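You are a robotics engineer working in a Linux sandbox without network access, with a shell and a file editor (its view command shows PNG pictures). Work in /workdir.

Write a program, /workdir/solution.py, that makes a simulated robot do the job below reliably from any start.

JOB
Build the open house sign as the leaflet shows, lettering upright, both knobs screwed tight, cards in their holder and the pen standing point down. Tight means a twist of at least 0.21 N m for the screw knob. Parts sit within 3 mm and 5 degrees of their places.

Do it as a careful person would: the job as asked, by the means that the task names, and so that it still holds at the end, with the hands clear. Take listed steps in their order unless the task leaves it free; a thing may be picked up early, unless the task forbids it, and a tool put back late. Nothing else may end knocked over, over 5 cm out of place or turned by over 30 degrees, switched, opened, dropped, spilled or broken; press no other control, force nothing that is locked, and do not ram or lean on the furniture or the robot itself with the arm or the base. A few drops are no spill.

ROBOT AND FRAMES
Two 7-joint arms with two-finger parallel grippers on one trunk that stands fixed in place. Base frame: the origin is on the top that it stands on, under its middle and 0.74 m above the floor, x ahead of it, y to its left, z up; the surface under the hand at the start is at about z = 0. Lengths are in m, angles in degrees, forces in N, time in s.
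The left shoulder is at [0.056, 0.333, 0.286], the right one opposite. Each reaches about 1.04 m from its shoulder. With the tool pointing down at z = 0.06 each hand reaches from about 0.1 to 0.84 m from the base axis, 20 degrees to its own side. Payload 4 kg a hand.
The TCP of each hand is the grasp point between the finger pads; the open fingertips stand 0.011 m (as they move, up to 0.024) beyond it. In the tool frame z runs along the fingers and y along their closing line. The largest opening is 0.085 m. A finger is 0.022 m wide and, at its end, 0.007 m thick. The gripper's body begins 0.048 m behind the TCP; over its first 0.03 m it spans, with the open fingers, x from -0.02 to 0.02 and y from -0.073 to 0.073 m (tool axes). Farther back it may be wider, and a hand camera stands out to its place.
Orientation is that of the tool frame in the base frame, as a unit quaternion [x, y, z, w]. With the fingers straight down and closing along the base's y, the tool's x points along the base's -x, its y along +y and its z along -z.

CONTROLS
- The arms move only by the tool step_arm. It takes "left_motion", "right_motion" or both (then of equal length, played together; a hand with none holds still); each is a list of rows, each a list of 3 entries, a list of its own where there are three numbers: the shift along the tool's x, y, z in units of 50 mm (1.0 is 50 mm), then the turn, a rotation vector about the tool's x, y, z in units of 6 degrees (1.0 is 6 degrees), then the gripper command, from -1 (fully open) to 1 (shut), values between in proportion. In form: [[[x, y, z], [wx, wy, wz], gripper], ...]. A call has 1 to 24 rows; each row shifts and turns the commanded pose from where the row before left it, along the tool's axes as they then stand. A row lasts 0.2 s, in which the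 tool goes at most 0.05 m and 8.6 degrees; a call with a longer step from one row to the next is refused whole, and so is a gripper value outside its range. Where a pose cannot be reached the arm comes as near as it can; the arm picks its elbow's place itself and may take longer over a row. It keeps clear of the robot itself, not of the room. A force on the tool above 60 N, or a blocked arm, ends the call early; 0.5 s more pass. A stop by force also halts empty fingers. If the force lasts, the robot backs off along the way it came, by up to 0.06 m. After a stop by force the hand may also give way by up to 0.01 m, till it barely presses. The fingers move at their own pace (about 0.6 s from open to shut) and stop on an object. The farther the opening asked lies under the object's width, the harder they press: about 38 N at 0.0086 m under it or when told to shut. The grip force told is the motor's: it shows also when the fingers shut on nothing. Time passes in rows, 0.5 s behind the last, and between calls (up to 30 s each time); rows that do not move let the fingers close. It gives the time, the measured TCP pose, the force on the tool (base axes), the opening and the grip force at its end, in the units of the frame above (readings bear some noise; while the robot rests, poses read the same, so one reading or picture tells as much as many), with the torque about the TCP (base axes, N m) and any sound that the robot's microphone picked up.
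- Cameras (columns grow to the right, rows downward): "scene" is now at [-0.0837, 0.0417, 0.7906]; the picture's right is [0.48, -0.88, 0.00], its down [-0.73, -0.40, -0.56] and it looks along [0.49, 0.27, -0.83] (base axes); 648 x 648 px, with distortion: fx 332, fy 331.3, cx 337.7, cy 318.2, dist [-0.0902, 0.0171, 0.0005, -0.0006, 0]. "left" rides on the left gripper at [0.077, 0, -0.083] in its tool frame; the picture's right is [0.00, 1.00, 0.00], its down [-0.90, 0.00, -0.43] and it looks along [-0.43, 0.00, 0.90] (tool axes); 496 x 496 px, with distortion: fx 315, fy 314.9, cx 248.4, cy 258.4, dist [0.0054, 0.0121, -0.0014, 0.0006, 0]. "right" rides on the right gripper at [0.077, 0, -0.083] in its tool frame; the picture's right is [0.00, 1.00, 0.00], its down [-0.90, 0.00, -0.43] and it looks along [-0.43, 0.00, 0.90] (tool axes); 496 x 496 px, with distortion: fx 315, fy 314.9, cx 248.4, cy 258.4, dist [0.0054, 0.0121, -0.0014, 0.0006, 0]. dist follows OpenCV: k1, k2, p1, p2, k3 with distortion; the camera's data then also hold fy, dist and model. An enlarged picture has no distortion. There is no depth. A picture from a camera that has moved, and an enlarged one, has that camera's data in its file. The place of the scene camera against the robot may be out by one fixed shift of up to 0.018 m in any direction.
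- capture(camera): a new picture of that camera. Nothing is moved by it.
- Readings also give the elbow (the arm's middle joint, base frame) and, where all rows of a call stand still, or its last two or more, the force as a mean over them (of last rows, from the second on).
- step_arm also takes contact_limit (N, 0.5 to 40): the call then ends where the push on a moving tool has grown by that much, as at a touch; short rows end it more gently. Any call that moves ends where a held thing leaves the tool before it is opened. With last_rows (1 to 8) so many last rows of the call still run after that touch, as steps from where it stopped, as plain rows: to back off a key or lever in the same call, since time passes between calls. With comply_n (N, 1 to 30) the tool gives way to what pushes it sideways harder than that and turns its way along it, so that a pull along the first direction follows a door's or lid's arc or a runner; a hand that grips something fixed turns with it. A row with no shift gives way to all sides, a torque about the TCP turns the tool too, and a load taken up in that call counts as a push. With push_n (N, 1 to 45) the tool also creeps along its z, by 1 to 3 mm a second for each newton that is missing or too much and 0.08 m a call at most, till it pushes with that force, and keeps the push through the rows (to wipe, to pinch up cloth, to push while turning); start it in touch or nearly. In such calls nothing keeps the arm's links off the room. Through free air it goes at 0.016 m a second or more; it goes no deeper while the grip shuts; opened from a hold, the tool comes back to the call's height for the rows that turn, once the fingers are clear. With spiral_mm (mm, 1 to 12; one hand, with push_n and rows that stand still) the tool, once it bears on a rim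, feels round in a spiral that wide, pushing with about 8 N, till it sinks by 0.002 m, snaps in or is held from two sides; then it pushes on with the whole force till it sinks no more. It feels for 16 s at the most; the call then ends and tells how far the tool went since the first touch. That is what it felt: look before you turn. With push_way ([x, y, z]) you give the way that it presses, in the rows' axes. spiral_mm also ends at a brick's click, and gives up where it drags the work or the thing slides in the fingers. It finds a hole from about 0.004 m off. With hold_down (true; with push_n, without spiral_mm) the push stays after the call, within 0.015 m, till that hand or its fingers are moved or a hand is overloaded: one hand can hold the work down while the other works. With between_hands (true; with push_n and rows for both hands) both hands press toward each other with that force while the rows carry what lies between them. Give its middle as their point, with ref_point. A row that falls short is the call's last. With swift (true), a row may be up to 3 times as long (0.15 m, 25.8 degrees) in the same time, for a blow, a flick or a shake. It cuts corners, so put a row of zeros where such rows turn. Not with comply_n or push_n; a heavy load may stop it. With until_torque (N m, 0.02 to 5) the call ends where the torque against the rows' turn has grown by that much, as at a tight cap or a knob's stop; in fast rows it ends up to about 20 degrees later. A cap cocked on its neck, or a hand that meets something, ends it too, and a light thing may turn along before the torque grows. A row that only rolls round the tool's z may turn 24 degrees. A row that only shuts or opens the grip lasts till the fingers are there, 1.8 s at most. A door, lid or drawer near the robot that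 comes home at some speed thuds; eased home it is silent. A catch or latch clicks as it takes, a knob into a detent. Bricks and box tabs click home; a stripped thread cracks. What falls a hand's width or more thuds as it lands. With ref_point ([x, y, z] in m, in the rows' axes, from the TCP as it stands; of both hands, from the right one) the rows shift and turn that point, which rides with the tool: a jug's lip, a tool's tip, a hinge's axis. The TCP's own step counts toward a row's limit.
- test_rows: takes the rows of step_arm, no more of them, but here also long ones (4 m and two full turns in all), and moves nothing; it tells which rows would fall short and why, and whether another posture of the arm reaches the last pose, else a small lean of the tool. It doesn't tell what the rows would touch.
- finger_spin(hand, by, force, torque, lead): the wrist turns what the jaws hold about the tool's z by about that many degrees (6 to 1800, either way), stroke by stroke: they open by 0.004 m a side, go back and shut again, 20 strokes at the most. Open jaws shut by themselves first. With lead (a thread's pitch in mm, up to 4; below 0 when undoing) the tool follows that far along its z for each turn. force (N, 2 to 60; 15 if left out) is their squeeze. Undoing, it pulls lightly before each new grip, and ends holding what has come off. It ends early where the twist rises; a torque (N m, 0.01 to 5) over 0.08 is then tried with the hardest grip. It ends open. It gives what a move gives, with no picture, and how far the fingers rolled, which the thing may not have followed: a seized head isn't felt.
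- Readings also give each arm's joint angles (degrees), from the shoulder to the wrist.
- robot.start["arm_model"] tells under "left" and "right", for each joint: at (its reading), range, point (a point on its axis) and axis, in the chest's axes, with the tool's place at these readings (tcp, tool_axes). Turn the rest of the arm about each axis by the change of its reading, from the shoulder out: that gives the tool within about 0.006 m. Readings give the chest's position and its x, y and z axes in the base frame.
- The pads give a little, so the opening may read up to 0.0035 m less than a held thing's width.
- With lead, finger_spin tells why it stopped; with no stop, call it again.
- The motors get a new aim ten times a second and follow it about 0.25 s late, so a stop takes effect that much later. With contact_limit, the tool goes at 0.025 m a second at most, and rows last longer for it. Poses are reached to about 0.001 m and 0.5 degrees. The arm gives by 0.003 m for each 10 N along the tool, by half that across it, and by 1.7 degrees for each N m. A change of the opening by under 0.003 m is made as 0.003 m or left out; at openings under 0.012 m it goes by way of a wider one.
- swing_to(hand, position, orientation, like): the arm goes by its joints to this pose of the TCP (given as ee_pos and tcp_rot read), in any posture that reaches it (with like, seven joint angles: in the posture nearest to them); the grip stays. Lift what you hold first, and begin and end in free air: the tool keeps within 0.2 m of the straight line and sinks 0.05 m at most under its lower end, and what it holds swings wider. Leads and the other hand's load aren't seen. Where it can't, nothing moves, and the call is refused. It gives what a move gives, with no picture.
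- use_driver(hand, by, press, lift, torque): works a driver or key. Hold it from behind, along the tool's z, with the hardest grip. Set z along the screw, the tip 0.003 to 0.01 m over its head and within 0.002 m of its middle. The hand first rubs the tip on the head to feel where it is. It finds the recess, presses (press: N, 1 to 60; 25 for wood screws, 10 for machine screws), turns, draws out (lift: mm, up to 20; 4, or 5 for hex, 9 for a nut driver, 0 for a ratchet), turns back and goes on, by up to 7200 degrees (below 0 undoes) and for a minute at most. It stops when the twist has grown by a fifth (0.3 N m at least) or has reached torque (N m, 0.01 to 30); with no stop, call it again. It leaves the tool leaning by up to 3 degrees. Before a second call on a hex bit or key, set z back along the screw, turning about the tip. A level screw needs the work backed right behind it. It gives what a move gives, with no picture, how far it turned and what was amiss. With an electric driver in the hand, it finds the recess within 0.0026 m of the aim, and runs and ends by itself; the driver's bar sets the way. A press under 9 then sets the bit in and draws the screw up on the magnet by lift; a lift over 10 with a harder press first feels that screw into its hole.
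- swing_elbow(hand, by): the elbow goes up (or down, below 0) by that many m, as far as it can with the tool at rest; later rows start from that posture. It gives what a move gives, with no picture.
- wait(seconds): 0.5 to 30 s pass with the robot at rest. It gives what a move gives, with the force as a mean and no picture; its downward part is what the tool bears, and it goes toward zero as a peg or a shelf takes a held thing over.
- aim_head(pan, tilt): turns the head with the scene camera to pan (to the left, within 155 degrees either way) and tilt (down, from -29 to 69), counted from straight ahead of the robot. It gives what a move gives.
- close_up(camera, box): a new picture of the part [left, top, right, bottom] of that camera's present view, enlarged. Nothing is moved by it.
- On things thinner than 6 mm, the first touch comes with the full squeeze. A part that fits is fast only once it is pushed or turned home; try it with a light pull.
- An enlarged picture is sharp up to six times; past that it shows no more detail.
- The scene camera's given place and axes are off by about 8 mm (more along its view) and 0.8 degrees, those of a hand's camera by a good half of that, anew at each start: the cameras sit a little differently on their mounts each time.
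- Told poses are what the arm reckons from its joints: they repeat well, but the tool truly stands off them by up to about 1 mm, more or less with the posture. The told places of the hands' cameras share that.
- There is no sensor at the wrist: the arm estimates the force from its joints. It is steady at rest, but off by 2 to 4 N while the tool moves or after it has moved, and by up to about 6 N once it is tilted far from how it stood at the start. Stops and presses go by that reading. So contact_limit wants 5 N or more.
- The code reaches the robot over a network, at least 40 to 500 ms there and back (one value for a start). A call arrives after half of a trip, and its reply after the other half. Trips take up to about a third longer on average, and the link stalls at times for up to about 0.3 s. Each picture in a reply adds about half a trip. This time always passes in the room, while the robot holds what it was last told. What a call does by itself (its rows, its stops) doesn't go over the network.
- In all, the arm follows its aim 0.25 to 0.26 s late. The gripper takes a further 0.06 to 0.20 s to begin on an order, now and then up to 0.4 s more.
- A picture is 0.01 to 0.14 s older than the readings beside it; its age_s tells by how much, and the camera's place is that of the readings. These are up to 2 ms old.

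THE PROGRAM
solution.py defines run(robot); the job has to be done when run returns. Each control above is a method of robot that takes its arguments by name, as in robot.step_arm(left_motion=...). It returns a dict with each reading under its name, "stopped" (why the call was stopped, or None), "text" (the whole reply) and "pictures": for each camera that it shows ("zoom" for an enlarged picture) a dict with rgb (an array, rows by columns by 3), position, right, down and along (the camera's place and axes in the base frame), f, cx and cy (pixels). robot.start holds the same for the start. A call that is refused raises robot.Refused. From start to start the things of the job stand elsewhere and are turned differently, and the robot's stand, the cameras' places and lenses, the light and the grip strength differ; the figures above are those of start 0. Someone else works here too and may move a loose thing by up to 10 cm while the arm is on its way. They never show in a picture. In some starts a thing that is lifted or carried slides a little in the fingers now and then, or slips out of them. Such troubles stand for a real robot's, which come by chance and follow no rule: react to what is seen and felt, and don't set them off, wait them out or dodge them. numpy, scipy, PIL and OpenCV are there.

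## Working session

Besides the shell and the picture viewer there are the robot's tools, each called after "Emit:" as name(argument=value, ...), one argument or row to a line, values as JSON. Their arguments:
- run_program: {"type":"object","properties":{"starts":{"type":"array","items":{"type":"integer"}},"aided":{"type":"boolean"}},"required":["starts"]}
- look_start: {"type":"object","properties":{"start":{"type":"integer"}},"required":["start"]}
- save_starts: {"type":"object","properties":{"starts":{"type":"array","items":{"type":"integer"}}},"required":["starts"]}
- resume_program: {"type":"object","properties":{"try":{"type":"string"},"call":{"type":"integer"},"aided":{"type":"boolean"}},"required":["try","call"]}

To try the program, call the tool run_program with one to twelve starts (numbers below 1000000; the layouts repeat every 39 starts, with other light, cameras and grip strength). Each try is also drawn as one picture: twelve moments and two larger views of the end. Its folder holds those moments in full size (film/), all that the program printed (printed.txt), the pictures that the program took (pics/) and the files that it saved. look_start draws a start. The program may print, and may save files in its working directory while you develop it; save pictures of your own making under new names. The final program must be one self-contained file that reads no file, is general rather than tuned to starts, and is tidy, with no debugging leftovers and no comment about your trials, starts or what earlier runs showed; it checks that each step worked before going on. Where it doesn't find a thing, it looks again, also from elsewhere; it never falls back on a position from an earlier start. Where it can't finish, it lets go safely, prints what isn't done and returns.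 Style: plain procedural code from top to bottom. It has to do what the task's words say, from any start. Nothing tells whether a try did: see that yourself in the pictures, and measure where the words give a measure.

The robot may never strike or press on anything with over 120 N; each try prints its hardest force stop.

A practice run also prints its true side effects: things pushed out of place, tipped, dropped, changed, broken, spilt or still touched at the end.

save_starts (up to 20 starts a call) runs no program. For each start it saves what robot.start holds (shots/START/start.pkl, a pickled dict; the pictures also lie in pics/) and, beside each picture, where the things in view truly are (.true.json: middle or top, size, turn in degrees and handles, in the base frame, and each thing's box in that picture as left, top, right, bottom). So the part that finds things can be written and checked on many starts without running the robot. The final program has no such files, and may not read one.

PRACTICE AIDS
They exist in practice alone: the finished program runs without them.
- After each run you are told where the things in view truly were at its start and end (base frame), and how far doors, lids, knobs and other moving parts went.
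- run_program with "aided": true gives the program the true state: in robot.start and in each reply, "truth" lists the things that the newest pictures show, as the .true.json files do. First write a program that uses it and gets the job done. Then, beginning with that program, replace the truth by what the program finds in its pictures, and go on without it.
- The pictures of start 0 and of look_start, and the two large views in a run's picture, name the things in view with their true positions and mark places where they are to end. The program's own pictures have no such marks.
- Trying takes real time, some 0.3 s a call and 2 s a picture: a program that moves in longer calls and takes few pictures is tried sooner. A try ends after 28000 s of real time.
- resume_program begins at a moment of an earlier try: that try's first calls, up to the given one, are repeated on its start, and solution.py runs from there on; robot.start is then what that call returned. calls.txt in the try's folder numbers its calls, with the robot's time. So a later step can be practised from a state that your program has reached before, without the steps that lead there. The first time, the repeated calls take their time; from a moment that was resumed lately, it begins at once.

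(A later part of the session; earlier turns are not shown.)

Emit:
run_program(
  starts=[166,173,174,175,177,178,179,180,182,187,192,193],
  aided=true,
)

```text
start 166: the program ran to its end; ended at 1261 s after 542 calls; force stops 0; side effects: none; picture: runs/028_start166/film.png
truly, at the start (base frame, m): grooved post middle [0.405, 0.69, 0.101], turned -90.0 degrees; grooved post middle [0.405, 0.6, 0.101], turned 90.0 degrees; green sign strip middle [0.275, 0.645, 0.023], turned -90.0 degrees; red sign panel middle [0.34, 0.645, 0.051], turned -90.0 degrees; blue sign strip middle [0.21, 0.645, 0.023], turned -90.0 degrees; cap rail middle [0.38, 0.39, 0.025], turned -90.0 degrees; card holder middle [0.187, 0.068, 0.022], turned -9.0 degrees; business card pack middle [0.422, 0.083, 0.034], turned -127.0 degrees; guest pen middle [0.375, 0.155, 0.072], turned -90.0 degrees; screw knob middle [0.127, 0.216, 0.015], turned 128.0 degrees; screw knob middle [0.491, 0.222, 0.015], turned -15.0 degrees; studio microphone middle [0.4, -0.188, 0.069], turned -90.0 degrees; white lead middle [0.312, -0.203, 0.003]; blue lead middle [0.246, -0.203, 0.003]; red lead middle [0.18, -0.203, 0.003]; sign leaflet middle [0.601, 0.355, 0.133], turned -91.0 degrees
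truly, at the end (base frame, m): grooved post middle [0.28, 0.488, 0.109], turned -93.0 degrees; grooved post middle [0.28, 0.292, 0.109], turned 87.0 degrees; green sign strip middle [0.28, 0.389, 0.049], turned -90.0 degrees; red sign panel middle [0.28, 0.391, 0.107], turned -90.0 degrees; blue sign strip middle [0.28, 0.391, 0.165], turned -90.0 degrees; cap rail middle [0.281, 0.39, 0.187], turned -90.0 degrees; card holder middle [0.215, 0.431, 0.041], turned 90.0 degrees; business card pack middle [0.215, 0.431, 0.057], turned 90.0 degrees; guest pen middle [0.216, 0.315, 0.08], turned -117.0 degrees; screw knob middle [0.28, 0.488, 0.21], turned -96.0 degrees; screw knob middle [0.28, 0.292, 0.21], turned -175.0 degrees; wiring chart middle [0.629, -0.5, 0.188], turned -90.0 degrees; sign base middle [0.245, 0.39, 0.021], turned -90.0 degrees; sign parts board middle [0.305, 0.39, 0.017], turned -90.0 degrees

start 173: the program ran to its end; ended at 1284 s after 579 calls; force stops 0; side effects: none; picture: runs/028_start173/film.png
truly, at the start (base frame, m): grooved post middle [0.455, 0.64, 0.101], turned -90.0 degrees; grooved post middle [0.455, 0.55, 0.101], turned 90.0 degrees; green sign strip middle [0.325, 0.595, 0.023], turned -90.0 degrees; red sign panel middle [0.39, 0.595, 0.051], turned -90.0 degrees; blue sign strip middle [0.26, 0.595, 0.023], turned -90.0 degrees; cap rail middle [0.43, 0.34, 0.025], turned -90.0 degrees; card holder middle [0.225, 0.005, 0.022], turned 51.0 degrees; business card pack middle [0.391, 0.095, 0.034], turned 88.0 degrees; guest pen middle [0.425, 0.105, 0.072], turned -90.0 degrees; screw knob middle [0.181, 0.294, 0.015], turned 112.0 degrees; screw knob middle [0.473, 0.157, 0.023],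 turned -24.0 degrees; sign leaflet middle [0.646, 0.399, 0.133], turned -83.0 degrees; sign parts board middle [0.355, 0.34, 0.017], turned -90.0 degrees; sign base middle [0.295, 0.34, 0.021], turned -90.0 degrees; studio microphone middle [0.45, -0.238, 0.069], turned -90.0 degrees
truly, at the end (base frame, m): grooved post middle [0.33, 0.438, 0.109], turned -94.0 degrees; grooved post middle [0.33, 0.242, 0.109], turned 86.0 degrees; green sign strip middle [0.33, 0.34, 0.049], turned -90.0 degrees; red sign panel middle [0.33, 0.34, 0.107], turned -90.0 degrees; blue sign strip middle [0.33, 0.34, 0.165], turned -90.0 degrees; cap rail middle [0.33, 0.339, 0.187], turned -89.0 degrees; card holder middle [0.265, 0.38, 0.041], turned 90.0 degrees; business card pack middle [0.265, 0.381, 0.057], turned -90.0 degrees; guest pen middle [0.265, 0.265, 0.08], turned -143.0 degrees; screw knob middle [0.33, 0.242, 0.21], turned -95.0 degrees; screw knob middle [0.33, 0.438, 0.21], turned -156.0 degrees; wiring chart middle [0.678, -0.55, 0.188], turned -90.0 degrees; sign base middle [0.295, 0.34, 0.021], turned -90.0 degrees; sign parts board middle [0.355, 0.34, 0.017], turned -90.0 degrees; desk camera middle [0.45, -0.363, 0.051], turned -90.0 degrees

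start 174: the program ran to its end; ended at 1301 s after 542 calls; force stops 0; side effects: none; picture: runs/028_start174/film.png
truly, at the start (base frame, m): grooved post middle [0.455, 0.69, 0.101], turned -90.0 degrees; grooved post middle [0.455, 0.6, 0.101], turned 90.0 degrees; green sign strip middle [0.325, 0.645, 0.023], turned -90.0 degrees; red sign panel middle [0.39, 0.645, 0.051], turned -90.0 degrees; blue sign strip middle [0.26, 0.645, 0.023], turned -90.0 degrees; cap rail middle [0.43, 0.39, 0.025], turned -90.0 degrees; card holder middle [0.188, 0.111, 0.019], turned -57.0 degrees; business card pack middle [0.488, 0.114, 0.034], turned 120.0 degrees; guest pen middle [0.425, 0.155, 0.072], turned -90.0 degrees; screw knob middle [0.181, 0.208, 0.015], turned -147.0 degrees; screw knob middle [0.384, 0.224, 0.023], turned 119.0 degrees; sign base middle [0.295, 0.39, 0.021], turned -90.0 degrees; sign parts board middle [0.355, 0.39, 0.017], turned -90.0 degrees; studio microphone middle [0.45, -0.188, 0.069], turned -90.0 degrees; sign leaflet middle [0.667, 0.474, 0.133], turned -91.0 degrees; white lead middle [0.362, -0.203, 0.003]
truly, at the end (base frame, m): grooved post middle [0.33, 0.487, 0.109], turned -93.0 degrees; grooved post middle [0.33, 0.292, 0.109], turned 87.0 degrees; green sign strip middle [0.33, 0.39, 0.049], turned -90.0 degrees; red sign panel middle [0.33, 0.39, 0.107], turned -90.0 degrees; blue sign strip middle [0.33, 0.39, 0.165], turned -90.0 degrees; cap rail middle [0.329, 0.39, 0.187], turned -90.0 degrees; card holder middle [0.265, 0.43, 0.041], turned 90.0 degrees; business card pack middle [0.265, 0.431, 0.057], turned 90.0 degrees; guest pen middle [0.264, 0.315, 0.08], turned -123.0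 degrees; screw knob middle [0.33, 0.487, 0.21], turned -177.0 degrees; screw knob middle [0.33, 0.292, 0.21], turned 49.0 degrees; wiring chart middle [0.679, -0.5, 0.188], turned -90.0 degrees; sign base middle [0.295, 0.39, 0.021], turned -90.0 degrees; sign parts board middle [0.355, 0.39, 0.017], turned -90.0 degrees; desk camera middle [0.45, -0.313, 0.051], turned -90.0 degrees

start 175: the program ran to its end; ended at 1495 s after 545 calls; force stops 0; side effects: none; picture: runs/028_start175/film.png
truly, at the start (base frame, m): grooved post middle [0.455, 0.64, 0.101], turned -90.0 degrees; grooved post middle [0.455, 0.55, 0.101], turned 90.0 degrees; green sign strip middle [0.325, 0.595, 0.023], turned -90.0 degrees; red sign panel middle [0.39, 0.595, 0.051], turned -90.0 degrees; blue sign strip middle [0.26, 0.595, 0.023], turned -90.0 degrees; cap rail middle [0.43, 0.34, 0.025], turned -90.0 degrees; card holder middle [0.22, 0.099, 0.022], turned -13.0 degrees; business card pack middle [0.424, -0.007, 0.034], turned -113.0 degrees; guest pen middle [0.425, 0.105, 0.072], turned -90.0 degrees; screw knob middle [0.155, 0.251, 0.015], turned -49.0 degrees; screw knob middle [0.448, 0.164, 0.023], turned -90.0 degrees; sign base middle [0.295, 0.34, 0.021], turned -90.0 degrees; sign parts board middle [0.355, 0.34, 0.017], turned -90.0 degrees; sign leaflet middle [0.623, 0.428, 0.133], turned -92.0 degrees; studio microphone middle [0.45, -0.238, 0.069], turned -90.0 degrees; white lead middle [0.362, -0.253, 0.003]
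truly, at the end (base frame, m): grooved post middle [0.33, 0.438, 0.109], turned -93.0 degrees; grooved post middle [0.33, 0.242, 0.109], turned 87.0 degrees; green sign strip middle [0.33, 0.34, 0.049], turned -90.0 degrees; red sign panel middle [0.33, 0.34, 0.107], turned -90.0 degrees; blue sign strip middle [0.33, 0.339, 0.165], turned -90.0 degrees; cap rail middle [0.33, 0.34, 0.187], turned -90.0 degrees; card holder middle [0.264, 0.38, 0.041], turned 90.0 degrees; business card pack middle [0.264, 0.381, 0.057], turned -90.0 degrees; guest pen middle [0.265, 0.265, 0.08], turned -139.0 degrees; screw knob middle [0.33, 0.242, 0.21], turned -21.0 degrees; screw knob middle [0.33, 0.438, 0.21], turned 40.0 degrees; wiring chart middle [0.678, -0.55, 0.188], turned -90.0 degrees; sign base middle [0.295, 0.34, 0.021], turned -90.0 degrees; sign parts board middle [0.355, 0.34, 0.017], turned -90.0 degrees; desk camera middle [0.45, -0.363, 0.051], turned -90.0 degrees

start 177: the program ran to its end; ended at 1870 s after 882 calls; force stops 0; side effects: none; picture: runs/028_start177/film.png
truly, at the start (base frame, m): grooved post middle [0.455, 0.74, 0.101], turned -90.0 degrees; grooved post middle [0.455, 0.65, 0.101], turned 90.0 degrees; green sign strip middle [0.325, 0.695, 0.023], turned -90.0 degrees; red sign panel middle [0.39, 0.695, 0.051], turned -90.0 degrees; blue sign strip middle [0.26, 0.695, 0.023], turned -90.0 degrees; cap rail middle [0.43, 0.44, 0.025], turned -90.0 degrees; card holder middle [0.237, 0.129, 0.022], turned -143.0 degrees; business card pack middle [0.375, 0.084, 0.034], turned -91.0 degrees; guest pen middle [0.425, 0.205, 0.072], turned -90.0 degrees; screw knob middle [0.143, 0.322, 0.015],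 turned 88.0 degrees; screw knob middle [0.458, 0.271, 0.023], turned -177.0 degrees; studio microphone middle [0.45, -0.138, 0.069], turned -90.0 degrees; white lead middle [0.362, -0.153, 0.003]; blue lead middle [0.296, -0.153, 0.003]; red lead middle [0.23, -0.153, 0.003]; desk camera middle [0.45, -0.263, 0.051], turned -90.0 degrees
truly, at the end (base frame, m): grooved post middle [0.33, 0.538, 0.109], turned -93.0 degrees; grooved post middle [0.33, 0.342, 0.109], turned 88.0 degrees; green sign strip middle [0.33, 0.439, 0.049], turned -90.0 degrees; red sign panel middle [0.33, 0.44, 0.107], turned -90.0 degrees; blue sign strip middle [0.329, 0.44, 0.165], turned -90.0 degrees; cap rail middle [0.33, 0.44, 0.187], turned -89.0 degrees; card holder middle [0.265, 0.48, 0.041], turned -90.0 degrees; business card pack middle [0.265, 0.48, 0.057], turned -90.0 degrees; guest pen middle [0.266, 0.365, 0.08], turned -102.0 degrees; screw knob middle [0.33, 0.342, 0.21], turned -36.0 degrees; screw knob middle [0.33, 0.538, 0.21], turned -67.0 degrees; wiring chart middle [0.679, -0.45, 0.188], turned -90.0 degrees; sign base middle [0.295, 0.44, 0.021], turned -90.0 degrees; sign parts board middle [0.355, 0.44, 0.017], turned -90.0 degrees

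start 178: the program ran to its end; ended at 1129 s after 494 calls; force stops 0; side effects: none; picture: runs/028_start178/film.png
truly, at the start (base frame, m): grooved post middle [0.405, 0.69, 0.101], turned -90.0 degrees; grooved post middle [0.405, 0.6, 0.101], turned 90.0 degrees; green sign strip middle [0.275, 0.645, 0.023], turned -90.0 degrees; red sign panel middle [0.34, 0.645, 0.051], turned -90.0 degrees; blue sign strip middle [0.21, 0.645, 0.023], turned -90.0 degrees; cap rail middle [0.38, 0.39, 0.025], turned -90.0 degrees; card holder middle [0.215, 0.025, 0.021], turned -119.0 degrees; business card pack middle [0.358, 0.105, 0.034], turned -161.0 degrees; guest pen middle [0.375, 0.155, 0.072], turned -90.0 degrees; screw knob middle [0.238, 0.195, 0.023], turned 176.0 degrees; screw knob middle [0.427, 0.271, 0.023], turned 174.0 degrees; studio microphone middle [0.4, -0.188, 0.069], turned -90.0 degrees; white lead middle [0.312, -0.203, 0.003]; blue lead middle [0.246, -0.203, 0.003]; red lead middle [0.18, -0.203, 0.003]; desk camera middle [0.4, -0.313, 0.051], turned -90.0 degrees
truly, at the end (base frame, m): grooved post middle [0.28, 0.488, 0.109], turned -93.0 degrees; grooved post middle [0.28, 0.292, 0.109], turned 87.0 degrees; green sign strip middle [0.28, 0.39, 0.049], turned -90.0 degrees; red sign panel middle [0.28, 0.39, 0.107], turned -90.0 degrees; blue sign strip middle [0.28, 0.389, 0.165], turned -90.0 degrees; cap rail middle [0.28, 0.39, 0.187], turned -90.0 degrees; card holder middle [0.215, 0.43, 0.041], turned -90.0 degrees; business card pack middle [0.215, 0.43, 0.057], turned -90.0 degrees; guest pen middle [0.215, 0.314, 0.08], turned -98.0 degrees; screw knob middle [0.28, 0.292, 0.21], turned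 -152.0 degrees; screw knob middle [0.28, 0.488, 0.21], turned 34.0 degrees; wiring chart middle [0.629, -0.5, 0.188], turned -90.0 degrees; sign base middle [0.245, 0.39, 0.021], turned -90.0 degrees; sign parts board middle [0.305, 0.39, 0.017], turned -90.0 degrees; desk camera middle [0.4, -0.313, 0.051], turned -90.0 degrees

start 179: the program ran to its end; ended at 57 s after 34 calls; force stops 0; side effects: none; picture: runs/028_start179/film.png
truly, at the start (base frame, m): grooved post middle [0.455, 0.64, 0.101], turned -90.0 degrees; grooved post middle [0.455, 0.55, 0.101], turned 90.0 degrees; green sign strip middle [0.325, 0.595, 0.023], turned -90.0 degrees; red sign panel middle [0.39, 0.595, 0.051], turned -90.0 degrees; blue sign strip middle [0.26, 0.595, 0.023], turned -90.0 degrees; cap rail middle [0.43, 0.34, 0.025], turned -90.0 degrees; card holder middle [0.191, -0.047, 0.014], turned 114.0 degrees; business card pack middle [0.426, 0.001, 0.034], turned 77.0 degrees; guest pen middle [0.425, 0.105, 0.072], turned -90.0 degrees; screw knob middle [0.18, 0.216, 0.015], turned 106.0 degrees; screw knob middle [0.475, 0.174, 0.023], turned -170.0 degrees; studio microphone middle [0.45, -0.238, 0.069], turned -90.0 degrees; sign base middle [0.295, 0.34, 0.021], turned -90.0 degrees; sign parts board middle [0.355, 0.34, 0.017], turned -90.0 degrees; white lead middle [0.362, -0.253, 0.003]; blue lead middle [0.296, -0.253, 0.003]
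truly, at the end (base frame, m): grooved post middle [0.455, 0.64, 0.101], turned -90.0 degrees; grooved post middle [0.455, 0.55, 0.101], turned 90.0 degrees; green sign strip middle [0.325, 0.595, 0.023], turned -90.0 degrees; red sign panel middle [0.39, 0.595, 0.051], turned -90.0 degrees; blue sign strip middle [0.26, 0.595, 0.023], turned -90.0 degrees; cap rail middle [0.43, 0.34, 0.025], turned -90.0 degrees; card holder middle [0.191, -0.047, 0.014], turned 114.0 degrees; business card pack middle [0.426, 0.001, 0.034], turned 77.0 degrees; guest pen middle [0.425, 0.105, 0.072], turned -90.0 degrees; screw knob middle [0.18, 0.216, 0.015], turned 106.0 degrees; screw knob middle [0.475, 0.174, 0.023], turned -170.0 degrees; wiring chart middle [0.679, -0.55, 0.188], turned -90.0 degrees; desk camera middle [0.45, -0.362, 0.051], turned -90.0 degrees

start 180: the program ran to its end; ended at 1377 s after 587 calls; force stops 0; side effects: none; picture: runs/028_start180/film.png
truly, at the start (base frame, m): grooved post middle [0.455, 0.64, 0.101], turned -90.0 degrees; grooved post middle [0.455, 0.55, 0.101], turned 90.0 degrees; green sign strip middle [0.325, 0.595, 0.023], turned -90.0 degrees; red sign panel middle [0.39, 0.595, 0.051], turned -90.0 degrees; blue sign strip middle [0.26, 0.595, 0.023], turned -90.0 degrees; cap rail middle [0.43, 0.34, 0.025], turned -90.0 degrees; card holder middle [0.146, 0.023, 0.014], turned -73.0 degrees; business card pack middle [0.473, 0.053, 0.034], turned 108.0 degrees; guest pen middle [0.425, 0.105, 0.072], turned -90.0 degrees; screw knob middle [0.184, 0.225, 0.015], turned -86.0 degrees; screw knob middle [0.377, 0.172, 0.023], turned 102.0 degrees; studio microphone middle [0.45, -0.238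, 0.069], turned -90.0 degrees; sign base middle [0.295, 0.34, 0.021], turned -90.0 degrees; sign parts board middle [0.355, 0.34, 0.017], turned -90.0 degrees; white lead middle [0.362, -0.253, 0.003]; blue lead middle [0.296, -0.253, 0.003]
truly, at the end (base frame, m): grooved post middle [0.33, 0.438, 0.109], turned -93.0 degrees; grooved post middle [0.33, 0.242, 0.109], turned 87.0 degrees; green sign strip middle [0.33, 0.34, 0.049], turned -90.0 degrees; red sign panel middle [0.33, 0.341, 0.107], turned -90.0 degrees; blue sign strip middle [0.33, 0.341, 0.165], turned -90.0 degrees; cap rail middle [0.33, 0.339, 0.187], turned -90.0 degrees; card holder middle [0.265, 0.38, 0.041], turned 90.0 degrees; business card pack middle [0.264, 0.38, 0.057], turned 90.0 degrees; guest pen middle [0.264, 0.264, 0.08], turned -129.0 degrees; screw knob middle [0.33, 0.242, 0.21], turned -9.0 degrees; screw knob middle [0.33, 0.438, 0.21], turned -107.0 degrees; wiring chart middle [0.678, -0.55, 0.188], turned -90.0 degrees; sign base middle [0.295, 0.34, 0.021], turned -90.0 degrees; sign parts board middle [0.355, 0.34, 0.017], turned -90.0 degrees; desk camera middle [0.45, -0.363, 0.051], turned -90.0 degrees

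start 182: the program ran to its end; ended at 1351 s after 564 calls; force stops 0; side effects: none; picture: runs/028_start182/film.png
truly, at the start (base frame, m): grooved post middle [0.405, 0.69, 0.101], turned -90.0 degrees; grooved post middle [0.405, 0.6, 0.101], turned 90.0 degrees; green sign strip middle [0.275, 0.645, 0.023], turned -90.0 degrees; red sign panel middle [0.34, 0.645, 0.051], turned -90.0 degrees; blue sign strip middle [0.21, 0.645, 0.023], turned -90.0 degrees; cap rail middle [0.38, 0.39, 0.025], turned -90.0 degrees; card holder middle [0.23, 0.061, 0.022], turned -25.0 degrees; business card pack middle [0.4, 0.091, 0.034], turned 160.0 degrees; guest pen middle [0.375, 0.155, 0.072], turned -90.0 degrees; screw knob middle [0.133, 0.205, 0.015], turned -31.0 degrees; screw knob middle [0.427, 0.247, 0.023], turned 144.0 degrees; studio microphone middle [0.4, -0.188, 0.069], turned -90.0 degrees; white lead middle [0.312, -0.203, 0.003]; sign leaflet middle [0.595, 0.351, 0.133], turned -93.0 degrees; blue lead middle [0.246, -0.203, 0.003]
truly, at the end (base frame, m): grooved post middle [0.28, 0.488, 0.109], turned -93.0 degrees; grooved post middle [0.28, 0.292, 0.109], turned 87.0 degrees; green sign strip middle [0.28, 0.389, 0.049], turned -90.0 degrees; red sign panel middle [0.28, 0.389, 0.107], turned -90.0 degrees; blue sign strip middle [0.28, 0.39, 0.165], turned -90.0 degrees; cap rail middle [0.28, 0.391, 0.187], turned -90.0 degrees; card holder middle [0.214, 0.43, 0.041], turned 90.0 degrees; business card pack middle [0.216, 0.43, 0.057], turned -90.0 degrees; guest pen middle [0.215, 0.315, 0.08], turned -123.0 degrees; screw knob middle [0.28, 0.292, 0.21], turned 10.0 degrees; screw knob middle [0.28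, 0.488, 0.21], turned -136.0 degrees; wiring chart middle [0.629, -0.5, 0.188], turned -90.0 degrees; sign base middle [0.245, 0.39, 0.021], turned -90.0 degrees; sign parts board middle [0.305, 0.39, 0.017], turned -90.0 degrees

start 187: the program ran to its end; ended at 1302 s after 533 calls; force stops 0; side effects: none; picture: runs/028_start187/film.png
truly, at the start (base frame, m): grooved post middle [0.455, 0.74, 0.101], turned -90.0 degrees; grooved post middle [0.455, 0.65, 0.101], turned 90.0 degrees; green sign strip middle [0.325, 0.695, 0.023], turned -90.0 degrees; red sign panel middle [0.39, 0.695, 0.051], turned -90.0 degrees; blue sign strip middle [0.26, 0.695, 0.023], turned -90.0 degrees; cap rail middle [0.43, 0.44, 0.025], turned -90.0 degrees; card holder middle [0.309, 0.063, 0.02], turned 99.0 degrees; business card pack middle [0.452, 0.141, 0.034], turned 130.0 degrees; guest pen middle [0.425, 0.205, 0.072], turned -90.0 degrees; screw knob middle [0.234, 0.259, 0.023], turned 157.0 degrees; screw knob middle [0.537, 0.339, 0.015], turned 32.0 degrees; studio microphone middle [0.45, -0.138, 0.069], turned -90.0 degrees; white lead middle [0.362, -0.153, 0.003]; blue lead middle [0.296, -0.153, 0.003]; sign leaflet middle [0.649, 0.392, 0.133], turned -90.0 degrees; red lead middle [0.23, -0.153, 0.003]
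truly, at the end (base frame, m): grooved post middle [0.33, 0.538, 0.109], turned -94.0 degrees; grooved post middle [0.33, 0.342, 0.109], turned 87.0 degrees; green sign strip middle [0.33, 0.44, 0.049], turned -90.0 degrees; red sign panel middle [0.33, 0.439, 0.107], turned -90.0 degrees; blue sign strip middle [0.33, 0.439, 0.165], turned -90.0 degrees; cap rail middle [0.33, 0.44, 0.187], turned -89.0 degrees; card holder middle [0.264, 0.479, 0.041], turned -90.0 degrees; business card pack middle [0.264, 0.478, 0.057], turned -90.0 degrees; guest pen middle [0.264, 0.365, 0.08], turned -84.0 degrees; screw knob middle [0.33, 0.342, 0.21], turned 29.0 degrees; screw knob middle [0.33, 0.538, 0.21], turned -138.0 degrees; wiring chart middle [0.679, -0.45, 0.188], turned -90.0 degrees; sign base middle [0.295, 0.44, 0.021], turned -90.0 degrees; sign parts board middle [0.355, 0.44, 0.017], turned -90.0 degrees

start 192: the program ran to its end; ended at 1458 s after 660 calls; force stops 0; side effects: none; picture: runs/028_start192/film.png
truly, at the start (base frame, m): grooved post middle [0.455, 0.74, 0.101], turned -90.0 degrees; grooved post middle [0.455, 0.65, 0.101], turned 90.0 degrees; green sign strip middle [0.325, 0.695, 0.023], turned -90.0 degrees; red sign panel middle [0.39, 0.695, 0.051], turned -90.0 degrees; blue sign strip middle [0.26, 0.695, 0.023], turned -90.0 degrees; cap rail middle [0.43, 0.44, 0.025], turned -90.0 degrees; card holder middle [0.11, 0.172, 0.014], turned -60.0 degrees; business card pack middle [0.364, 0.085, 0.034], turned 77.0 degrees; guest pen middle [0.425, 0.205, 0.072], turned -90.0 degrees; screw knob middle [0.206, 0.263, 0.017], turned -155.0 degrees; screw knob middle [0.54, 0.32, 0.015], turned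 6.0 degrees; studio microphone middle [0.45, -0.138, 0.069], turned -90.0 degrees; white lead middle [0.362, -0.153, 0.003]; blue lead middle [0.296, -0.153, 0.003]; red lead middle [0.23, -0.153, 0.003]; desk camera middle [0.45, -0.263, 0.051], turned -90.0 degrees
truly, at the end (base frame, m): grooved post middle [0.33, 0.538, 0.109], turned -93.0 degrees; grooved post middle [0.33, 0.342, 0.109], turned 86.0 degrees; green sign strip middle [0.33, 0.439, 0.049], turned -90.0 degrees; red sign panel middle [0.33, 0.44, 0.107], turned -90.0 degrees; blue sign strip middle [0.33, 0.44, 0.165], turned -90.0 degrees; cap rail middle [0.331, 0.441, 0.187], turned -90.0 degrees; card holder middle [0.264, 0.48, 0.041], turned 90.0 degrees; business card pack middle [0.265, 0.479, 0.057], turned -90.0 degrees; guest pen middle [0.267, 0.366, 0.08], turned -50.0 degrees; screw knob middle [0.33, 0.538, 0.21], turned -1.0 degrees; screw knob middle [0.33, 0.342, 0.21], turned -164.0 degrees; wiring chart middle [0.679, -0.45, 0.188], turned -90.0 degrees; sign base middle [0.295, 0.44, 0.021], turned -90.0 degrees; sign parts board middle [0.355, 0.44, 0.017], turned -90.0 degrees

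start 193: the program ran to its end; ended at 1637 s after 736 calls; force stops 0; side effects: none; picture: runs/028_start193/film.png
truly, at the start (base frame, m): grooved post middle [0.405, 0.69, 0.101], turned -90.0 degrees; grooved post middle [0.405, 0.6, 0.101], turned 90.0 degrees; green sign strip middle [0.275, 0.645, 0.023], turned -90.0 degrees; red sign panel middle [0.34, 0.645, 0.051], turned -90.0 degrees; blue sign strip middle [0.21, 0.645, 0.023], turned -90.0 degrees; cap rail middle [0.38, 0.39, 0.025], turned -90.0 degrees; card holder middle [0.215, 0.055, 0.022], turned -74.0 degrees; business card pack middle [0.315, 0.154, 0.034], turned 131.0 degrees; guest pen middle [0.375, 0.155, 0.072], turned -90.0 degrees; screw knob middle [0.171, 0.234, 0.023], turned 115.0 degrees; screw knob middle [0.488, 0.32, 0.015], turned -38.0 degrees; studio microphone middle [0.4, -0.188, 0.069], turned -90.0 degrees; white lead middle [0.312, -0.203, 0.003]; blue lead middle [0.246, -0.203, 0.003]; red lead middle [0.18, -0.203, 0.003]; desk camera middle [0.4, -0.313, 0.051], turned -90.0 degrees
truly, at the end (base frame, m): grooved post middle [0.28, 0.488, 0.109], turned -93.0 degrees; grooved post middle [0.28, 0.292, 0.109], turned 87.0 degrees; green sign strip middle [0.28, 0.389, 0.049], turned -90.0 degrees; red sign panel middle [0.28, 0.39, 0.107], turned -90.0 degrees; blue sign strip middle [0.28, 0.39, 0.165], turned -90.0 degrees; cap rail middle [0.28, 0.39, 0.187], turned -90.0 degrees; card holder middle [0.215, 0.43, 0.041], turned 90.0 degrees; business card pack middle [0.215, 0.43, 0.057], turned -90.0 degrees; guest pen middle [0.215, 0.315, 0.08], turned -121.0 degrees; screw knob middle [0.28, 0.292, 0.21], turned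 21.0 degrees; screw knob middle [0.28, 0.488, 0.21], turned -178.0 degrees; wiring chart middle [0.629, -0.5, 0.188], turned -90.0 degrees; sign base middle [0.245, 0.39, 0.021], turned -90.0 degrees; sign parts board middle [0.305, 0.39, 0.017], turned -90.0 degrees; desk camera middle [0.4, -0.313, 0.051], turned -90.0 degrees
```

```bash
cd /workdir; cat runs/028_start179/log.txt | cut -c1-200 | tail -40; for d in runs/028_*; do echo "== $d"; grep -h "PRINT\|groove\|push\|NOT IN PLACE.*xx\|SOUND.*thud\|END" $d/log.txt | cut -c1-150; done
```

```text
 13  34.2    fit mat pic 7 n 1 sh 0.58 p 0.78 (0.3526 0.3376 0.0040 y90.0 t0.0) 
 13  34.2    fit mat pic 7 n 1 sh 0.29 p 0.74 (0.3523 0.0520 0.0040 y91.2 t0.0) 
 13  34.2 spot mat (0.3526 0.3376 0.0040 y90.0 t0.0) 0.7s
 13  34.2 calibrate 0.63 left [-1.  -2.1  7.8  0.3 -0.   0.1] 
 13  34.2    fit base pic 7 n 1 sh 0.55 p 0.86 (0.2951 0.3441 0.0210 y90.2 t0.0) 
 13  34.2    fit base pic 7 n 1 sh 0.59 p 0.94 (0.2950 0.3403 0.0210 y-89.8 t0.0) 
 13  34.2    fit base pic 7 n 1 sh 0.39 p 0.65 (0.2952 0.2780 0.0210 y90.3 t0.0) 
 13  34.2    fit base pic 7 n 1 sh 0.34 p 0.66 (0.2952 0.2771 0.0210 y-89.8 t0.0) 
 13  34.2    fit base pic 7 n 1 sh 0.40 p 0.64 (0.2951 0.4001 0.0210 y90.0 t0.0) 
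 13  34.2    fit base pic 7 n 1 sh 0.34 p 0.64 (0.2946 0.4005 0.0210 y-89.7 t0.0) 
 13  34.2 spot base (0.2950 0.3403 0.0210 y-89.8 t0.0) 0.5s
 13  34.2 calibrate 0.74 left [-0.9 -1.4  9.1  0.3 -0.   0.1] (0.2951 0.3401 0.0210 y-89.9 t0.0)
 31  52.9 PRINT Stopped: the head camera does not show the base. Not in place: first post, second post, green strip, red panel, blue strip, rail, first knob, second knob, holder, cards, pen.
 32  57.2 END cpu 12 pics 15
== runs/028_start166
202 382.2 groove [ 1.05 -1.    0.   -0.91]
232 422.5 groove [ 1.81 -2.88 -1.99 -1.  ]
540 1261.1 END cpu 155 pics 134
== runs/028_start173
206 381.8 groove [ 2.8  -0.94  0.   -2.91]
239 427.3 groove [ 2.19 -2.91 -2.   -1.  ]
577 1283.7 END cpu 145 pics 139
== runs/028_start174
176 346.2 groove [ 1.96 -2.84 -1.9  -1.  ]
208 394.2 groove [ 2.86 -1.    0.   -2.85]
540 1299.9 END cpu 168 pics 136
== runs/028_start175
181 430.0 groove [ 1.83 -2.84 -1.94 -1.  ]
213 489.0 groove [ 3.21 -0.98  0.   -2.62]
472 1353.6 PRINT the arm was stopped: stopped in row 3 (left hand): the held thing left the tool; the commanded pose is now the measured one; trying a
543 1493.1 END cpu 164 pics 135
== runs/028_start177
105 249.3 PRINT the arm was stopped: stopped in row 4 (left hand): the held thing left the tool; the commanded pose is now the measured one; trying ag
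248 506.0 groove [ 1.75 -3.   -1.99 -1.  ]
280 559.6 groove [ 0.63 -0.96  0.   -0.96]
474 1061.7 PRINT the arm was stopped: stopped in row 1 (left hand): the held thing left the tool; the commanded pose is now the measured one; trying a
680 1560.5 PRINT the holder has slid too far in the fingers; trying again
880 1868.5 END cpu 233 pics 236
== runs/028_start178
147 263.3 groove [ 1.68 -2.9  -1.99 -1.  ]
181 312.0 groove [ 0.79 -1.    0.   -0.93]
492 1128.8 END cpu 132 pics 126
== runs/028_start179
 31  52.9 PRINT Stopped: the head camera does not show the base. Not in place: first post, second post, green strip, red panel, blue strip, rail, firs
 32  57.2 END cpu 12 pics 15
== runs/028_start180
217 418.6 groove [ 3.16 -0.99  0.   -2.44]
249 475.1 groove [ 1.76 -2.9  -1.83 -1.  ]
585 1376.5 END cpu 167 pics 145
== runs/028_start182
171 342.2 groove [ 1.95 -2.88 -1.98 -1.  ]
205 397.9 groove [ 0.96 -0.95  0.   -0.89]
562 1350.4 END cpu 158 pics 141
== runs/028_start187
175 350.8 groove [ 1.84 -2.84 -1.98 -1.  ]
207 401.6 groove [ 2.52 -0.91  0.   -2.54]
531 1301.6 END cpu 166 pics 133
== runs/028_start192
 75 184.1 PRINT the arm was stopped: stopped in row 13 (left hand): the held thing left the tool; the commanded pose is now the measured one; trying a
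225 418.7 groove [ 2.52 -1.    0.   -0.74]
255 474.4 groove [ 1.91 -2.88 -1.91 -1.  ]
482 1183.5    SOUND ['thud']
484 1188.3 PRINT the arm was stopped: stopped in row 11 (left hand): the held thing left the tool; the commanded pose is now the measured one; trying 
658 1457.5 END cpu 216 pics 167
== runs/028_start193
185 399.7 PRINT the second knob could not be measured; trying again
253 508.3 groove [ 1.95 -2.91 -1.83 -0.9 ]
279 552.6 PRINT the arm fell short of its aim; trying again
281 554.9 PRINT the arm fell short of its aim; trying again
333 630.7 PRINT the second post does not go in; trying again
415 784.9 groove [ 1.51 -0.88  0.   -0.89]
734 1636.3 END cpu 247 pics 178
```

```bash
cd /workdir && cat pp.py | head -20; ls runs/028_start179/pics | head -40; sed -n '/160 /,$p' runs/028_start193/log.txt | awk '$1>=140 && $1<=416' | grep -v "   fit" | cut -c1-210
```

```text
# pp.py RUN size cols callids... : pictures by call number (no rec needed)
import sys,glob,numpy as np
from PIL import Image,ImageDraw
RUN=glob.glob('/workdir/runs/'+sys.argv[1])[0]; size=int(sys.argv[2]); cols=int(sys.argv[3])
ids=[int(l.split()[0]) for l in open(RUN+'/calls.txt') if 'close_up' in l]
files=sorted(glob.glob(RUN+'/pics/*_zoom.png'),key=lambda f:int(f.split('/')[-1].split('_')[0]))
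P=dict(zip(ids[::-1],files[::-1])); sel=[int(a) for a in sys.argv[4:]]
W=Image.new('RGB',(size*cols,size*((len(sel)+cols-1)//cols)))
for k,i in enumerate(sel):
    im=Image.open(P[i]).convert('RGB').resize((size,size)); ImageDraw.Draw(im).text((5,5),str(i),fill=(255,255,0)); W.paste(im,(size*(k%cols),size*(k//cols)))
W.save('/workdir/a.png')
000_left.json
000_left.png
000_right.json
000_right.png
000_scene.json
000_scene.png
011_zoom.json
011_zoom.png
015_zoom.json
015_zoom.png
019_zoom.json
019_zoom.png
023_zoom.json
023_zoom.png
024_zoom.json
024_zoom.png
025_zoom.json
025_zoom.png
026_zoom.json
026_zoom.png
030_zoom.json
030_zoom.png
031_zoom.json
031_zoom.png
032_zoom.json
032_zoom.png
033_zoom.json
033_zoom.png
037_zoom.json
037_zoom.png
038_zoom.json
038_zoom.png
039_zoom.json
039_zoom.png
040_zoom.json
040_zoom.png
043_left.json
043_left.png
044_scene.json
044_scene.png
160 349.1    swing [53.6, 33.5, 54.7, 119.7, -38.5, 46.1, 7.8] -> [15.2, 25.3, 0.6, 118.2, -0.6, 36.7, -31.0]
163 354.3 plan second knob cost 6.6 tool (0.415 0.235 0.039 lean 38 cam -163) grasp [ 0.  16.5 28.4] w30  to [0.406, 0.23, 0.008] t0 0.1s
167 363.7    swing [-23.6, 61.5, -54.6, 85.2, 21.9, 84.1, 130.1] -> [2.7, 47.6, -2.9, 86.5, -11.0, 81.0, 163.4]
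170 368.9 plan second knob cost 13.6 tool (0.414 0.235 0.040 lean 0 cam 17) grasp [ 0. 17. 27.] w30  to [0.396, 0.214, 0.023] t90 0.1s
174 378.1    swing [53.1, 33.5, 54.5, 119.5, -38.4, 46.6, 8.2] -> [15.0, 25.3, 0.2, 118.2, -0.1, 36.6, -31.5]
177 383.4 plan second knob cost 6.6 tool (0.415 0.235 0.039 lean 38 cam -163) grasp [ 0.  16.5 28.4] w30  to [0.406, 0.23, 0.008] t0 0.1s
181 393.1    swing [-23.8, 61.7, -55.0, 85.1, 22.3, 84.3, 129.8] -> [2.9, 47.7, -2.4, 86.5, -11.2, 81.2, 163.4]
184 398.3 TROUBLE in take : the second knob could not be measured
185 399.7 PRINT the second knob could not be measured; trying again
188 405.7    swing [43.7, 21.9, 32.6, 110.7, -10.4, 54.1, 53.5] -> [19.2, 20.4, 0.0, 109.9, 3.6, 53.3, 38.5]
194 413.9 plan second knob cost 9.5 tool (0.415 0.235 0.039 lean 38 cam -163) grasp [ 0.  16.5 28.4] w30  to [0.406, 0.23, 0.008] t0 0.1s
197 427.1    swing [-15.3, 55.1, -35.3, 85.8, 9.3, 79.4, 143.1] -> [2.0, 49.1, -3.4, 86.7, -11.0, 79.7, 163.2]
199 430.5 plan second knob cost 4.7 tool (0.415 0.236 0.039 lean 38 cam -163) grasp [ 0.  16.5 28.4] w30  to [0.406, 0.23, 0.008] t0 0.1s
203 436.6 grip 0.000 -> 0.0301 43.1
208 446.5    swing [9.9, 55.6, 41.0, 98.0, -52.9, 98.4, -3.7] -> [-14.6, 49.3, 0.7, 97.0, -35.2, 79.1, -23.0]
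212 451.3 load moved [ 0.5  0.1 -0.5  0.  -0.  -0. ] host shift [0. 0. 0. 0. 0. 0.] w 0.0301
215 454.9    stop: step_arm contact F [-0.6, 0.6, -0.2] w 0.0301
216 457.2 lowered short 0.0 feel [0. 0. 0.] off [ 0.23 -0.17] (0.414 0.243 0.036 lean 53 cam 60) F [-0.3, 0.4, -0.1]
217 458.4 grip 0.039 -> 0.0385 0.0
221 461.2 === bring first post
224 466.7    swing [-29.3, 25.3, 21.3, 75.5, -10.9, 84.7, -24.9] -> [-40.8, 25.3, 2.5, 74.4, -3.2, 84.4, -31.6]
230 473.9 plan first post cost 0.1 tool (0.405 0.599 0.156 lean 0 cam 0) grasp [  0.   0. 130.] w20  to [0.28, 0.292, 0.034] t0 0.0s
233 480.3 plan first post cost -4.0 tool (0.405 0.599 0.156 lean 0 cam 0) grasp [  0.   0. 130.] w20  to [0.28, 0.292, 0.034] t0 0.0s
237 486.1 grip 0.000 -> 0.0199 43.7
242 491.4 load moved [-0.3  0.3 -0.2  0.2  0.2 -0.1] host shift [ 0.1  0.4 -0.2  0.   0.   0. ] w 0.0199
245 495.1    stop: step_arm contact F [-1.0, -0.2, 0.4] w 0.0199
246 498.2 lowered short -0.1 feel [0. 0. 0.] off [-0.32  0.29] (0.281 0.291 0.164 lean 0 cam 0) F [-1.1, -0.1, 0.3]
247 499.2 grip 0.029 -> 0.0287 0.1
250 504.6    swing [-31.5, -10.4, -27.0, 121.6, -10.2, 68.2, -81.4] -> [5.1, -9.5, 2.2, 122.1, -4.4, 67.4, -91.2]
253 508.3 groove [ 1.95 -2.91 -1.83 -0.9 ]
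253 508.3 in place first post [-0.1 -0.5  0.1 -0.   0.   0.1]
253 508.3 === bring second post
256 516.0    swing [-39.6, 33.9, 22.3, 61.7, -14.5, 90.4, -30.6] -> [-50.1, 33.2, 1.2, 61.3, -3.3, 89.0, -38.5]
262 523.9 plan second post cost 0.1 tool (0.405 0.689 0.156 lean 0 cam -0) grasp [  0.   0. 130.] w20  to [0.28, 0.488, 0.034] t0 0.0s
265 530.2 plan second post cost -4.0 tool (0.406 0.689 0.156 lean 0 cam -0) grasp [  0.   0. 130.] w20  to [0.28, 0.488, 0.034] t0 0.0s
269 536.2 grip 0.000 -> 0.0199 44.0
273 541.0    swing [-57.9, -0.8, -21.9, 117.8, -0.1, 62.8, 35.8] -> [-57.9, -0.8, -21.7, 117.6, -0.1, 63.1, 36.1]
277 545.2 load moved [-0.7 -0.   0.3 -0.2 -0.1  0. ] host shift [ 0.3 -0.   0.1  0.   0.   0. ] w 0.0199
278 551.5 TROUBLE in move : the arm fell short of its aim
279 552.6 PRINT the arm fell short of its aim; trying again
280 553.7 TROUBLE in move : the arm fell short of its aim
281 554.9 PRINT the arm fell short of its aim; trying again
287 560.6 load moved [11.5 -0.6  0.1 -0.2 -7.3 -0.1] host shift [0. 0. 0. 0. 0. 0.] w 0.0199
290 567.5    stop: step_arm contact F [-0.7, 1.1, 0.1] w 0.0199
291 570.0 lowered short 17.4 feel [0. 0. 0.] off [0.63 0.02] (0.396 0.689 0.172 lean 7 cam -0) F [-1.8, 1.1, -0.1]
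295 572.0 load moved [-7.9  0.2 -1.5 -0.1  2.6  0.1] host shift [0. 0. 0. 0. 0. 0.] w 0.0199
298 579.7    stop: step_arm contact F [0.1, 0.3, -1.0] w 0.0199
299 582.2 lowered short 17.9 feel [0. 0. 0.] off [ 1.36 -0.14] (0.403 0.689 0.172 lean 5 cam -0) F [0.4, 0.0, -1.0]
303 584.2 load moved [-1.3  0.1  1.5  0.   0.2  0. ] host shift [0. 0. 0. 0. 0. 0.] w 0.0199
306 590.8    stop: step_arm contact F [-0.2, -0.2, -0.5] w 0.0199
307 593.4 lowered short 16.1 feel [1.2 0.  0. ] off [0.36 0.01] (0.404 0.689 0.172 lean 5 cam 0) F [-0.1, -0.3, -0.6]
311 595.6 load moved [-0.1  0.   0.2  0.   0.3  0. ] host shift [0. 0. 0. 0. 0. 0.] w 0.0199
314 602.5    stop: step_arm contact F [0.7, 1.3, 0.0] w 0.0199
315 605.0 lowered short 15.8 feel [-1.2 -0.  -0. ] off [-0.17 -0.15] (0.403 0.689 0.172 lean 4 cam -0) F [0.6, 1.3, -0.6]
319 607.2 load moved [-0.2  0.1  0.6  0.1  0.3  0. ] host shift [0. 0. 0. 0. 0. 0.] w 0.0199
322 613.9    stop: step_arm contact F [-0.2, 2.4, 1.3] w 0.0199
323 616.5 lowered short 15.5 feel [0.  1.2 0. ] off [ 0.43 -0.95] (0.404 0.688 0.172 lean 4 cam 0) F [-0.5, 2.5, 0.6]
327 618.7 load moved [ 7.1 -0.3  8.7  0.1 -5.5 -0.1] host shift [0. 0. 0. 0. 0. 0.] w 0.0199
330 625.6    stop: step_arm contact F [0.4, 0.1, 0.2] w 0.0199
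331 628.5 lowered short 8.2 feel [-0.  -1.2 -0. ] off [-0.91  1.08] (0.396 0.690 0.172 lean 9 cam -0) F [-1.1, -0.1, 0.5]
332 629.5 TROUBLE in put : the second post does not go in
333 630.7 PRINT the second post does not go in; trying again
337 632.7 load moved [ 0.3  0.  -0.  -0.  -0.5 -0. ] host shift [0. 0. 0. 0. 0. 0.] w 0.0199
340 640.2    stop: step_arm contact F [-1.6, 1.8, 0.4] w 0.0199
341 642.6 lowered short 23.7 feel [0. 0. 0.] off [-1.29  1.23] (0.395 0.689 0.188 lean 10 cam -0) F [-1.6, 1.3, 1.4]
345 644.6 load moved [ 0.6 -0.  -0.5 -0.  -0.3 -0. ] host shift [0. 0. 0. 0. 0. 0.] w 0.0199
348 651.3    stop: step_arm contact F [0.7, -0.7, 2.3] w 0.0199
349 653.5 lowered short 24.5 feel [0. 0. 0.] off [ 0.43 -0.26] (0.395 0.689 0.188 lean 10 cam -0) F [1.0, -0.7, 2.0]
353 655.6 load moved [ -6.3   0.4  -5.1   0.2 -10.4  -0. ] host shift [0. 0. 0. 0. 0. 0.] w 0.0199
356 662.9    stop: step_arm contact F [-2.4, 0.4, 1.7] w 0.0199
357 665.9 lowered short 5.4 feel [1.2 0.  0. ] off [2.07 0.3 ] (0.404 0.690 0.166 lean 21 cam -0) F [-2.1, 0.4, 1.4]
358 667.0 grip 0.029 -> 0.0287 0.1
364 690.0    swing [-46.8, -0.6, -29.3, 105.6, 0.0, 79.2, 2.5] -> [-46.9, -0.5, -29.2, 105.4, -0.1, 79.5, 2.8]
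370 697.9    swing [-52.9, 35.3, -23.6, 59.6, 15.8, 91.4, 32.9] -> [-41.5, 33.2, 0.3, 60.2, 2.7, 89.9, 41.6]
383 731.6 NOT IN PLACE second post [-168.7 -201.1  -18.1    1.    50.5   -1.7]
383 731.6 plan second post cost 0.7 tool (0.383 0.691 0.070 lean 21 cam -2) grasp [ 0.  0. 85.] w20  to [0.28, 0.488, 0.034] t0 0.0s
386 748.3 plan second post cost -3.5 tool (0.383 0.691 0.070 lean 21 cam -2) grasp [ 0.  0. 85.] w20  to [0.28, 0.488, 0.034] t0 0.0s
390 754.4 grip 0.000 -> 0.0203 43.4
397 761.6 load moved [-0.1  0.1 -0.3  0.1  0.7 -0. ] host shift [ 0.6 -0.1  0.1  0.   0.   0. ] w 0.0203
400 765.1    stop: step_arm contact F [0.0, 0.0, -1.9] w 0.0203
401 767.5 lowered short 18.0 feel [0. 0. 0.] off [-0.46  0.32] (0.280 0.488 0.136 lean 31 cam -0) F [-0.6, 0.1, -3.2]
405 769.5 load moved [-0.3  0.1 -0.2  0.   0.3 -0. ] host shift [0.7 0.4 0.1 0.  0.  0. ] w 0.0203
408 773.0    stop: step_arm contact F [-0.4, 1.1, -0.2] w 0.0203
409 776.1 lowered short 1.6 feel [0. 0. 0.] off [0.52 0.48] (0.281 0.488 0.119 lean 31 cam 0) F [1.3, 1.1, -0.8]
410 777.1 grip 0.029 -> 0.0290 0.1
415 784.9 groove [ 1.51 -0.88  0.   -0.89]
415 784.9 in place second post [ 0.2  0.6  0.  -0.1  0.   0.3]
415 784.9 === bring green strip
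```

```bash
cd /workdir && python - <<'EOF'
from PIL import Image
fs=['023','024','025','026','030','032','037','039']
W=Image.new('RGB',(4*480,2*480))
for k,f in enumerate(fs): W.paste(Image.open(f'runs/028_start179/pics/{f}_zoom.png').convert('RGB').resize((480,480)),(480*(k%4),480*(k//4)))
W.save('a.png')
EOF
cat bs3.py | head -40; cat bs.py
```

```text
# replay of the whole survey (runs >= 024) up to the loose parts; prints the base's two scores
__name__='x'; exec(open('/workdir/bs.py').read())
openrun(sys.argv[1]); ids=sorted(VIEWS); fresh(); T=truth0(); it=iter(ids)
def look(camera,*a):
    i=next(it); assert VIEWS[i][0]==camera,(i,camera); lens=lenses[camera]
    v=make_view(loadpic(PICS[i]),camera,VIEWS[i][1]); v['id']=i; return v
travel=lambda *a:None; settle=lambda:None; view_of=lambda *a:None; locate=lambda n:None; find_clutter=lambda v:[]
_bf=best_fit
def best_fit(name,guesses,*a):
    if name=='base': print(RUN[-12:],[(round(heading(g[:3,0])),'%.2f/%.2f'%(r['share'],r['score'])) for g in guesses for r in [fit_thing(name,g,*a)]],end=' ')
    return _bf(name,guesses,*a)
survey(); e=err('base',things['base']['pose'],T); print('->',round(heading(things['base']['pose'][:3,0])),e and e[0].round(1),flush=True)
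# survey benchmark: python bs.py [runs]
exec(open('/workdir/off.py').read())
TRUE={'first post':'grooved post','second post':'grooved post','green strip':'green sign strip','red panel':'red sign panel','blue strip':'blue sign strip','rail':'cap rail','first knob':'screw knob','second knob':'screw knob','holder':'card holder','cards':'business card pack','pen':'guest pen','base':'sign base','leaflet':'sign leaflet'}
def err(name,pose,truth):
    k=things[name]['kind']; m=apply(pose,k['middle']+([0,0,0.001] if 'post' in name else 0)); c=[t for t in truth if t['name']==TRUE.get(name)]
    if not c: return None
    t=min(c,key=lambda t:norm(m-t['centre'])); return (m-t['centre'])*1e3,angle(pose[:3,2],Z)-t['tilt'],t
def truth0():
    T={}
    for r in REC:
        if r['what']=='bring': break
        for t in r['truth']:
            if not any(u['name']==t['name'] and norm(np.array(u['centre'])-t['centre'])<0.02 for u in T.values()): T[len(T)]=t
    return list(T.values())
def fresh():
    things.clear(); things.update({n:dict(kind=k,pose=None,rack=[],sure=False,moved=False,lost=False,tight=False,done=False,doubts=0.0,goals=[]) for n,k in KIT.items()}); clutter[:]=[]
def replay_survey(quiet=False):
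    ids=sorted(VIEWS); fresh(); T=truth0()
    far=[view_at(i) for i in ids[:3]]; near=[view_at(i) for i in ids[3:6]]; head=[view_at(i) for i in ids[6:8]]
    globals()['look_around']=lambda n:far
    calibrate_hand_camera()
    def report(tag):
        out=[]
        for n in list(things)[1:]:
            
            e=things[n]['pose'] is not None and err(n,things[n]['pose'],T)
            out.append('%s %s'%(n.replace('first ','').replace('second ','')[:4],'NONE' if e is False else '?' if e is None else '%.1f'%norm(e[0])+('/%.0f'%e[1])*int(abs(e[1])>9)))
        if not quiet: print(RUN[-11:],tag,' '.join(out),flush=True)
    for name in list(things)[2:]:
        spot(name,far,things['mat']['pose'][:3,3],0.5); note_rack(name)
    report('')
    return far,near,head,T,report
if __name__=='__main__':
    for d in sys.argv[1:] or [d[5:] for d in sorted(glob.glob('runs/02[13]_*'))]:
        openrun(d); replay_survey()
```

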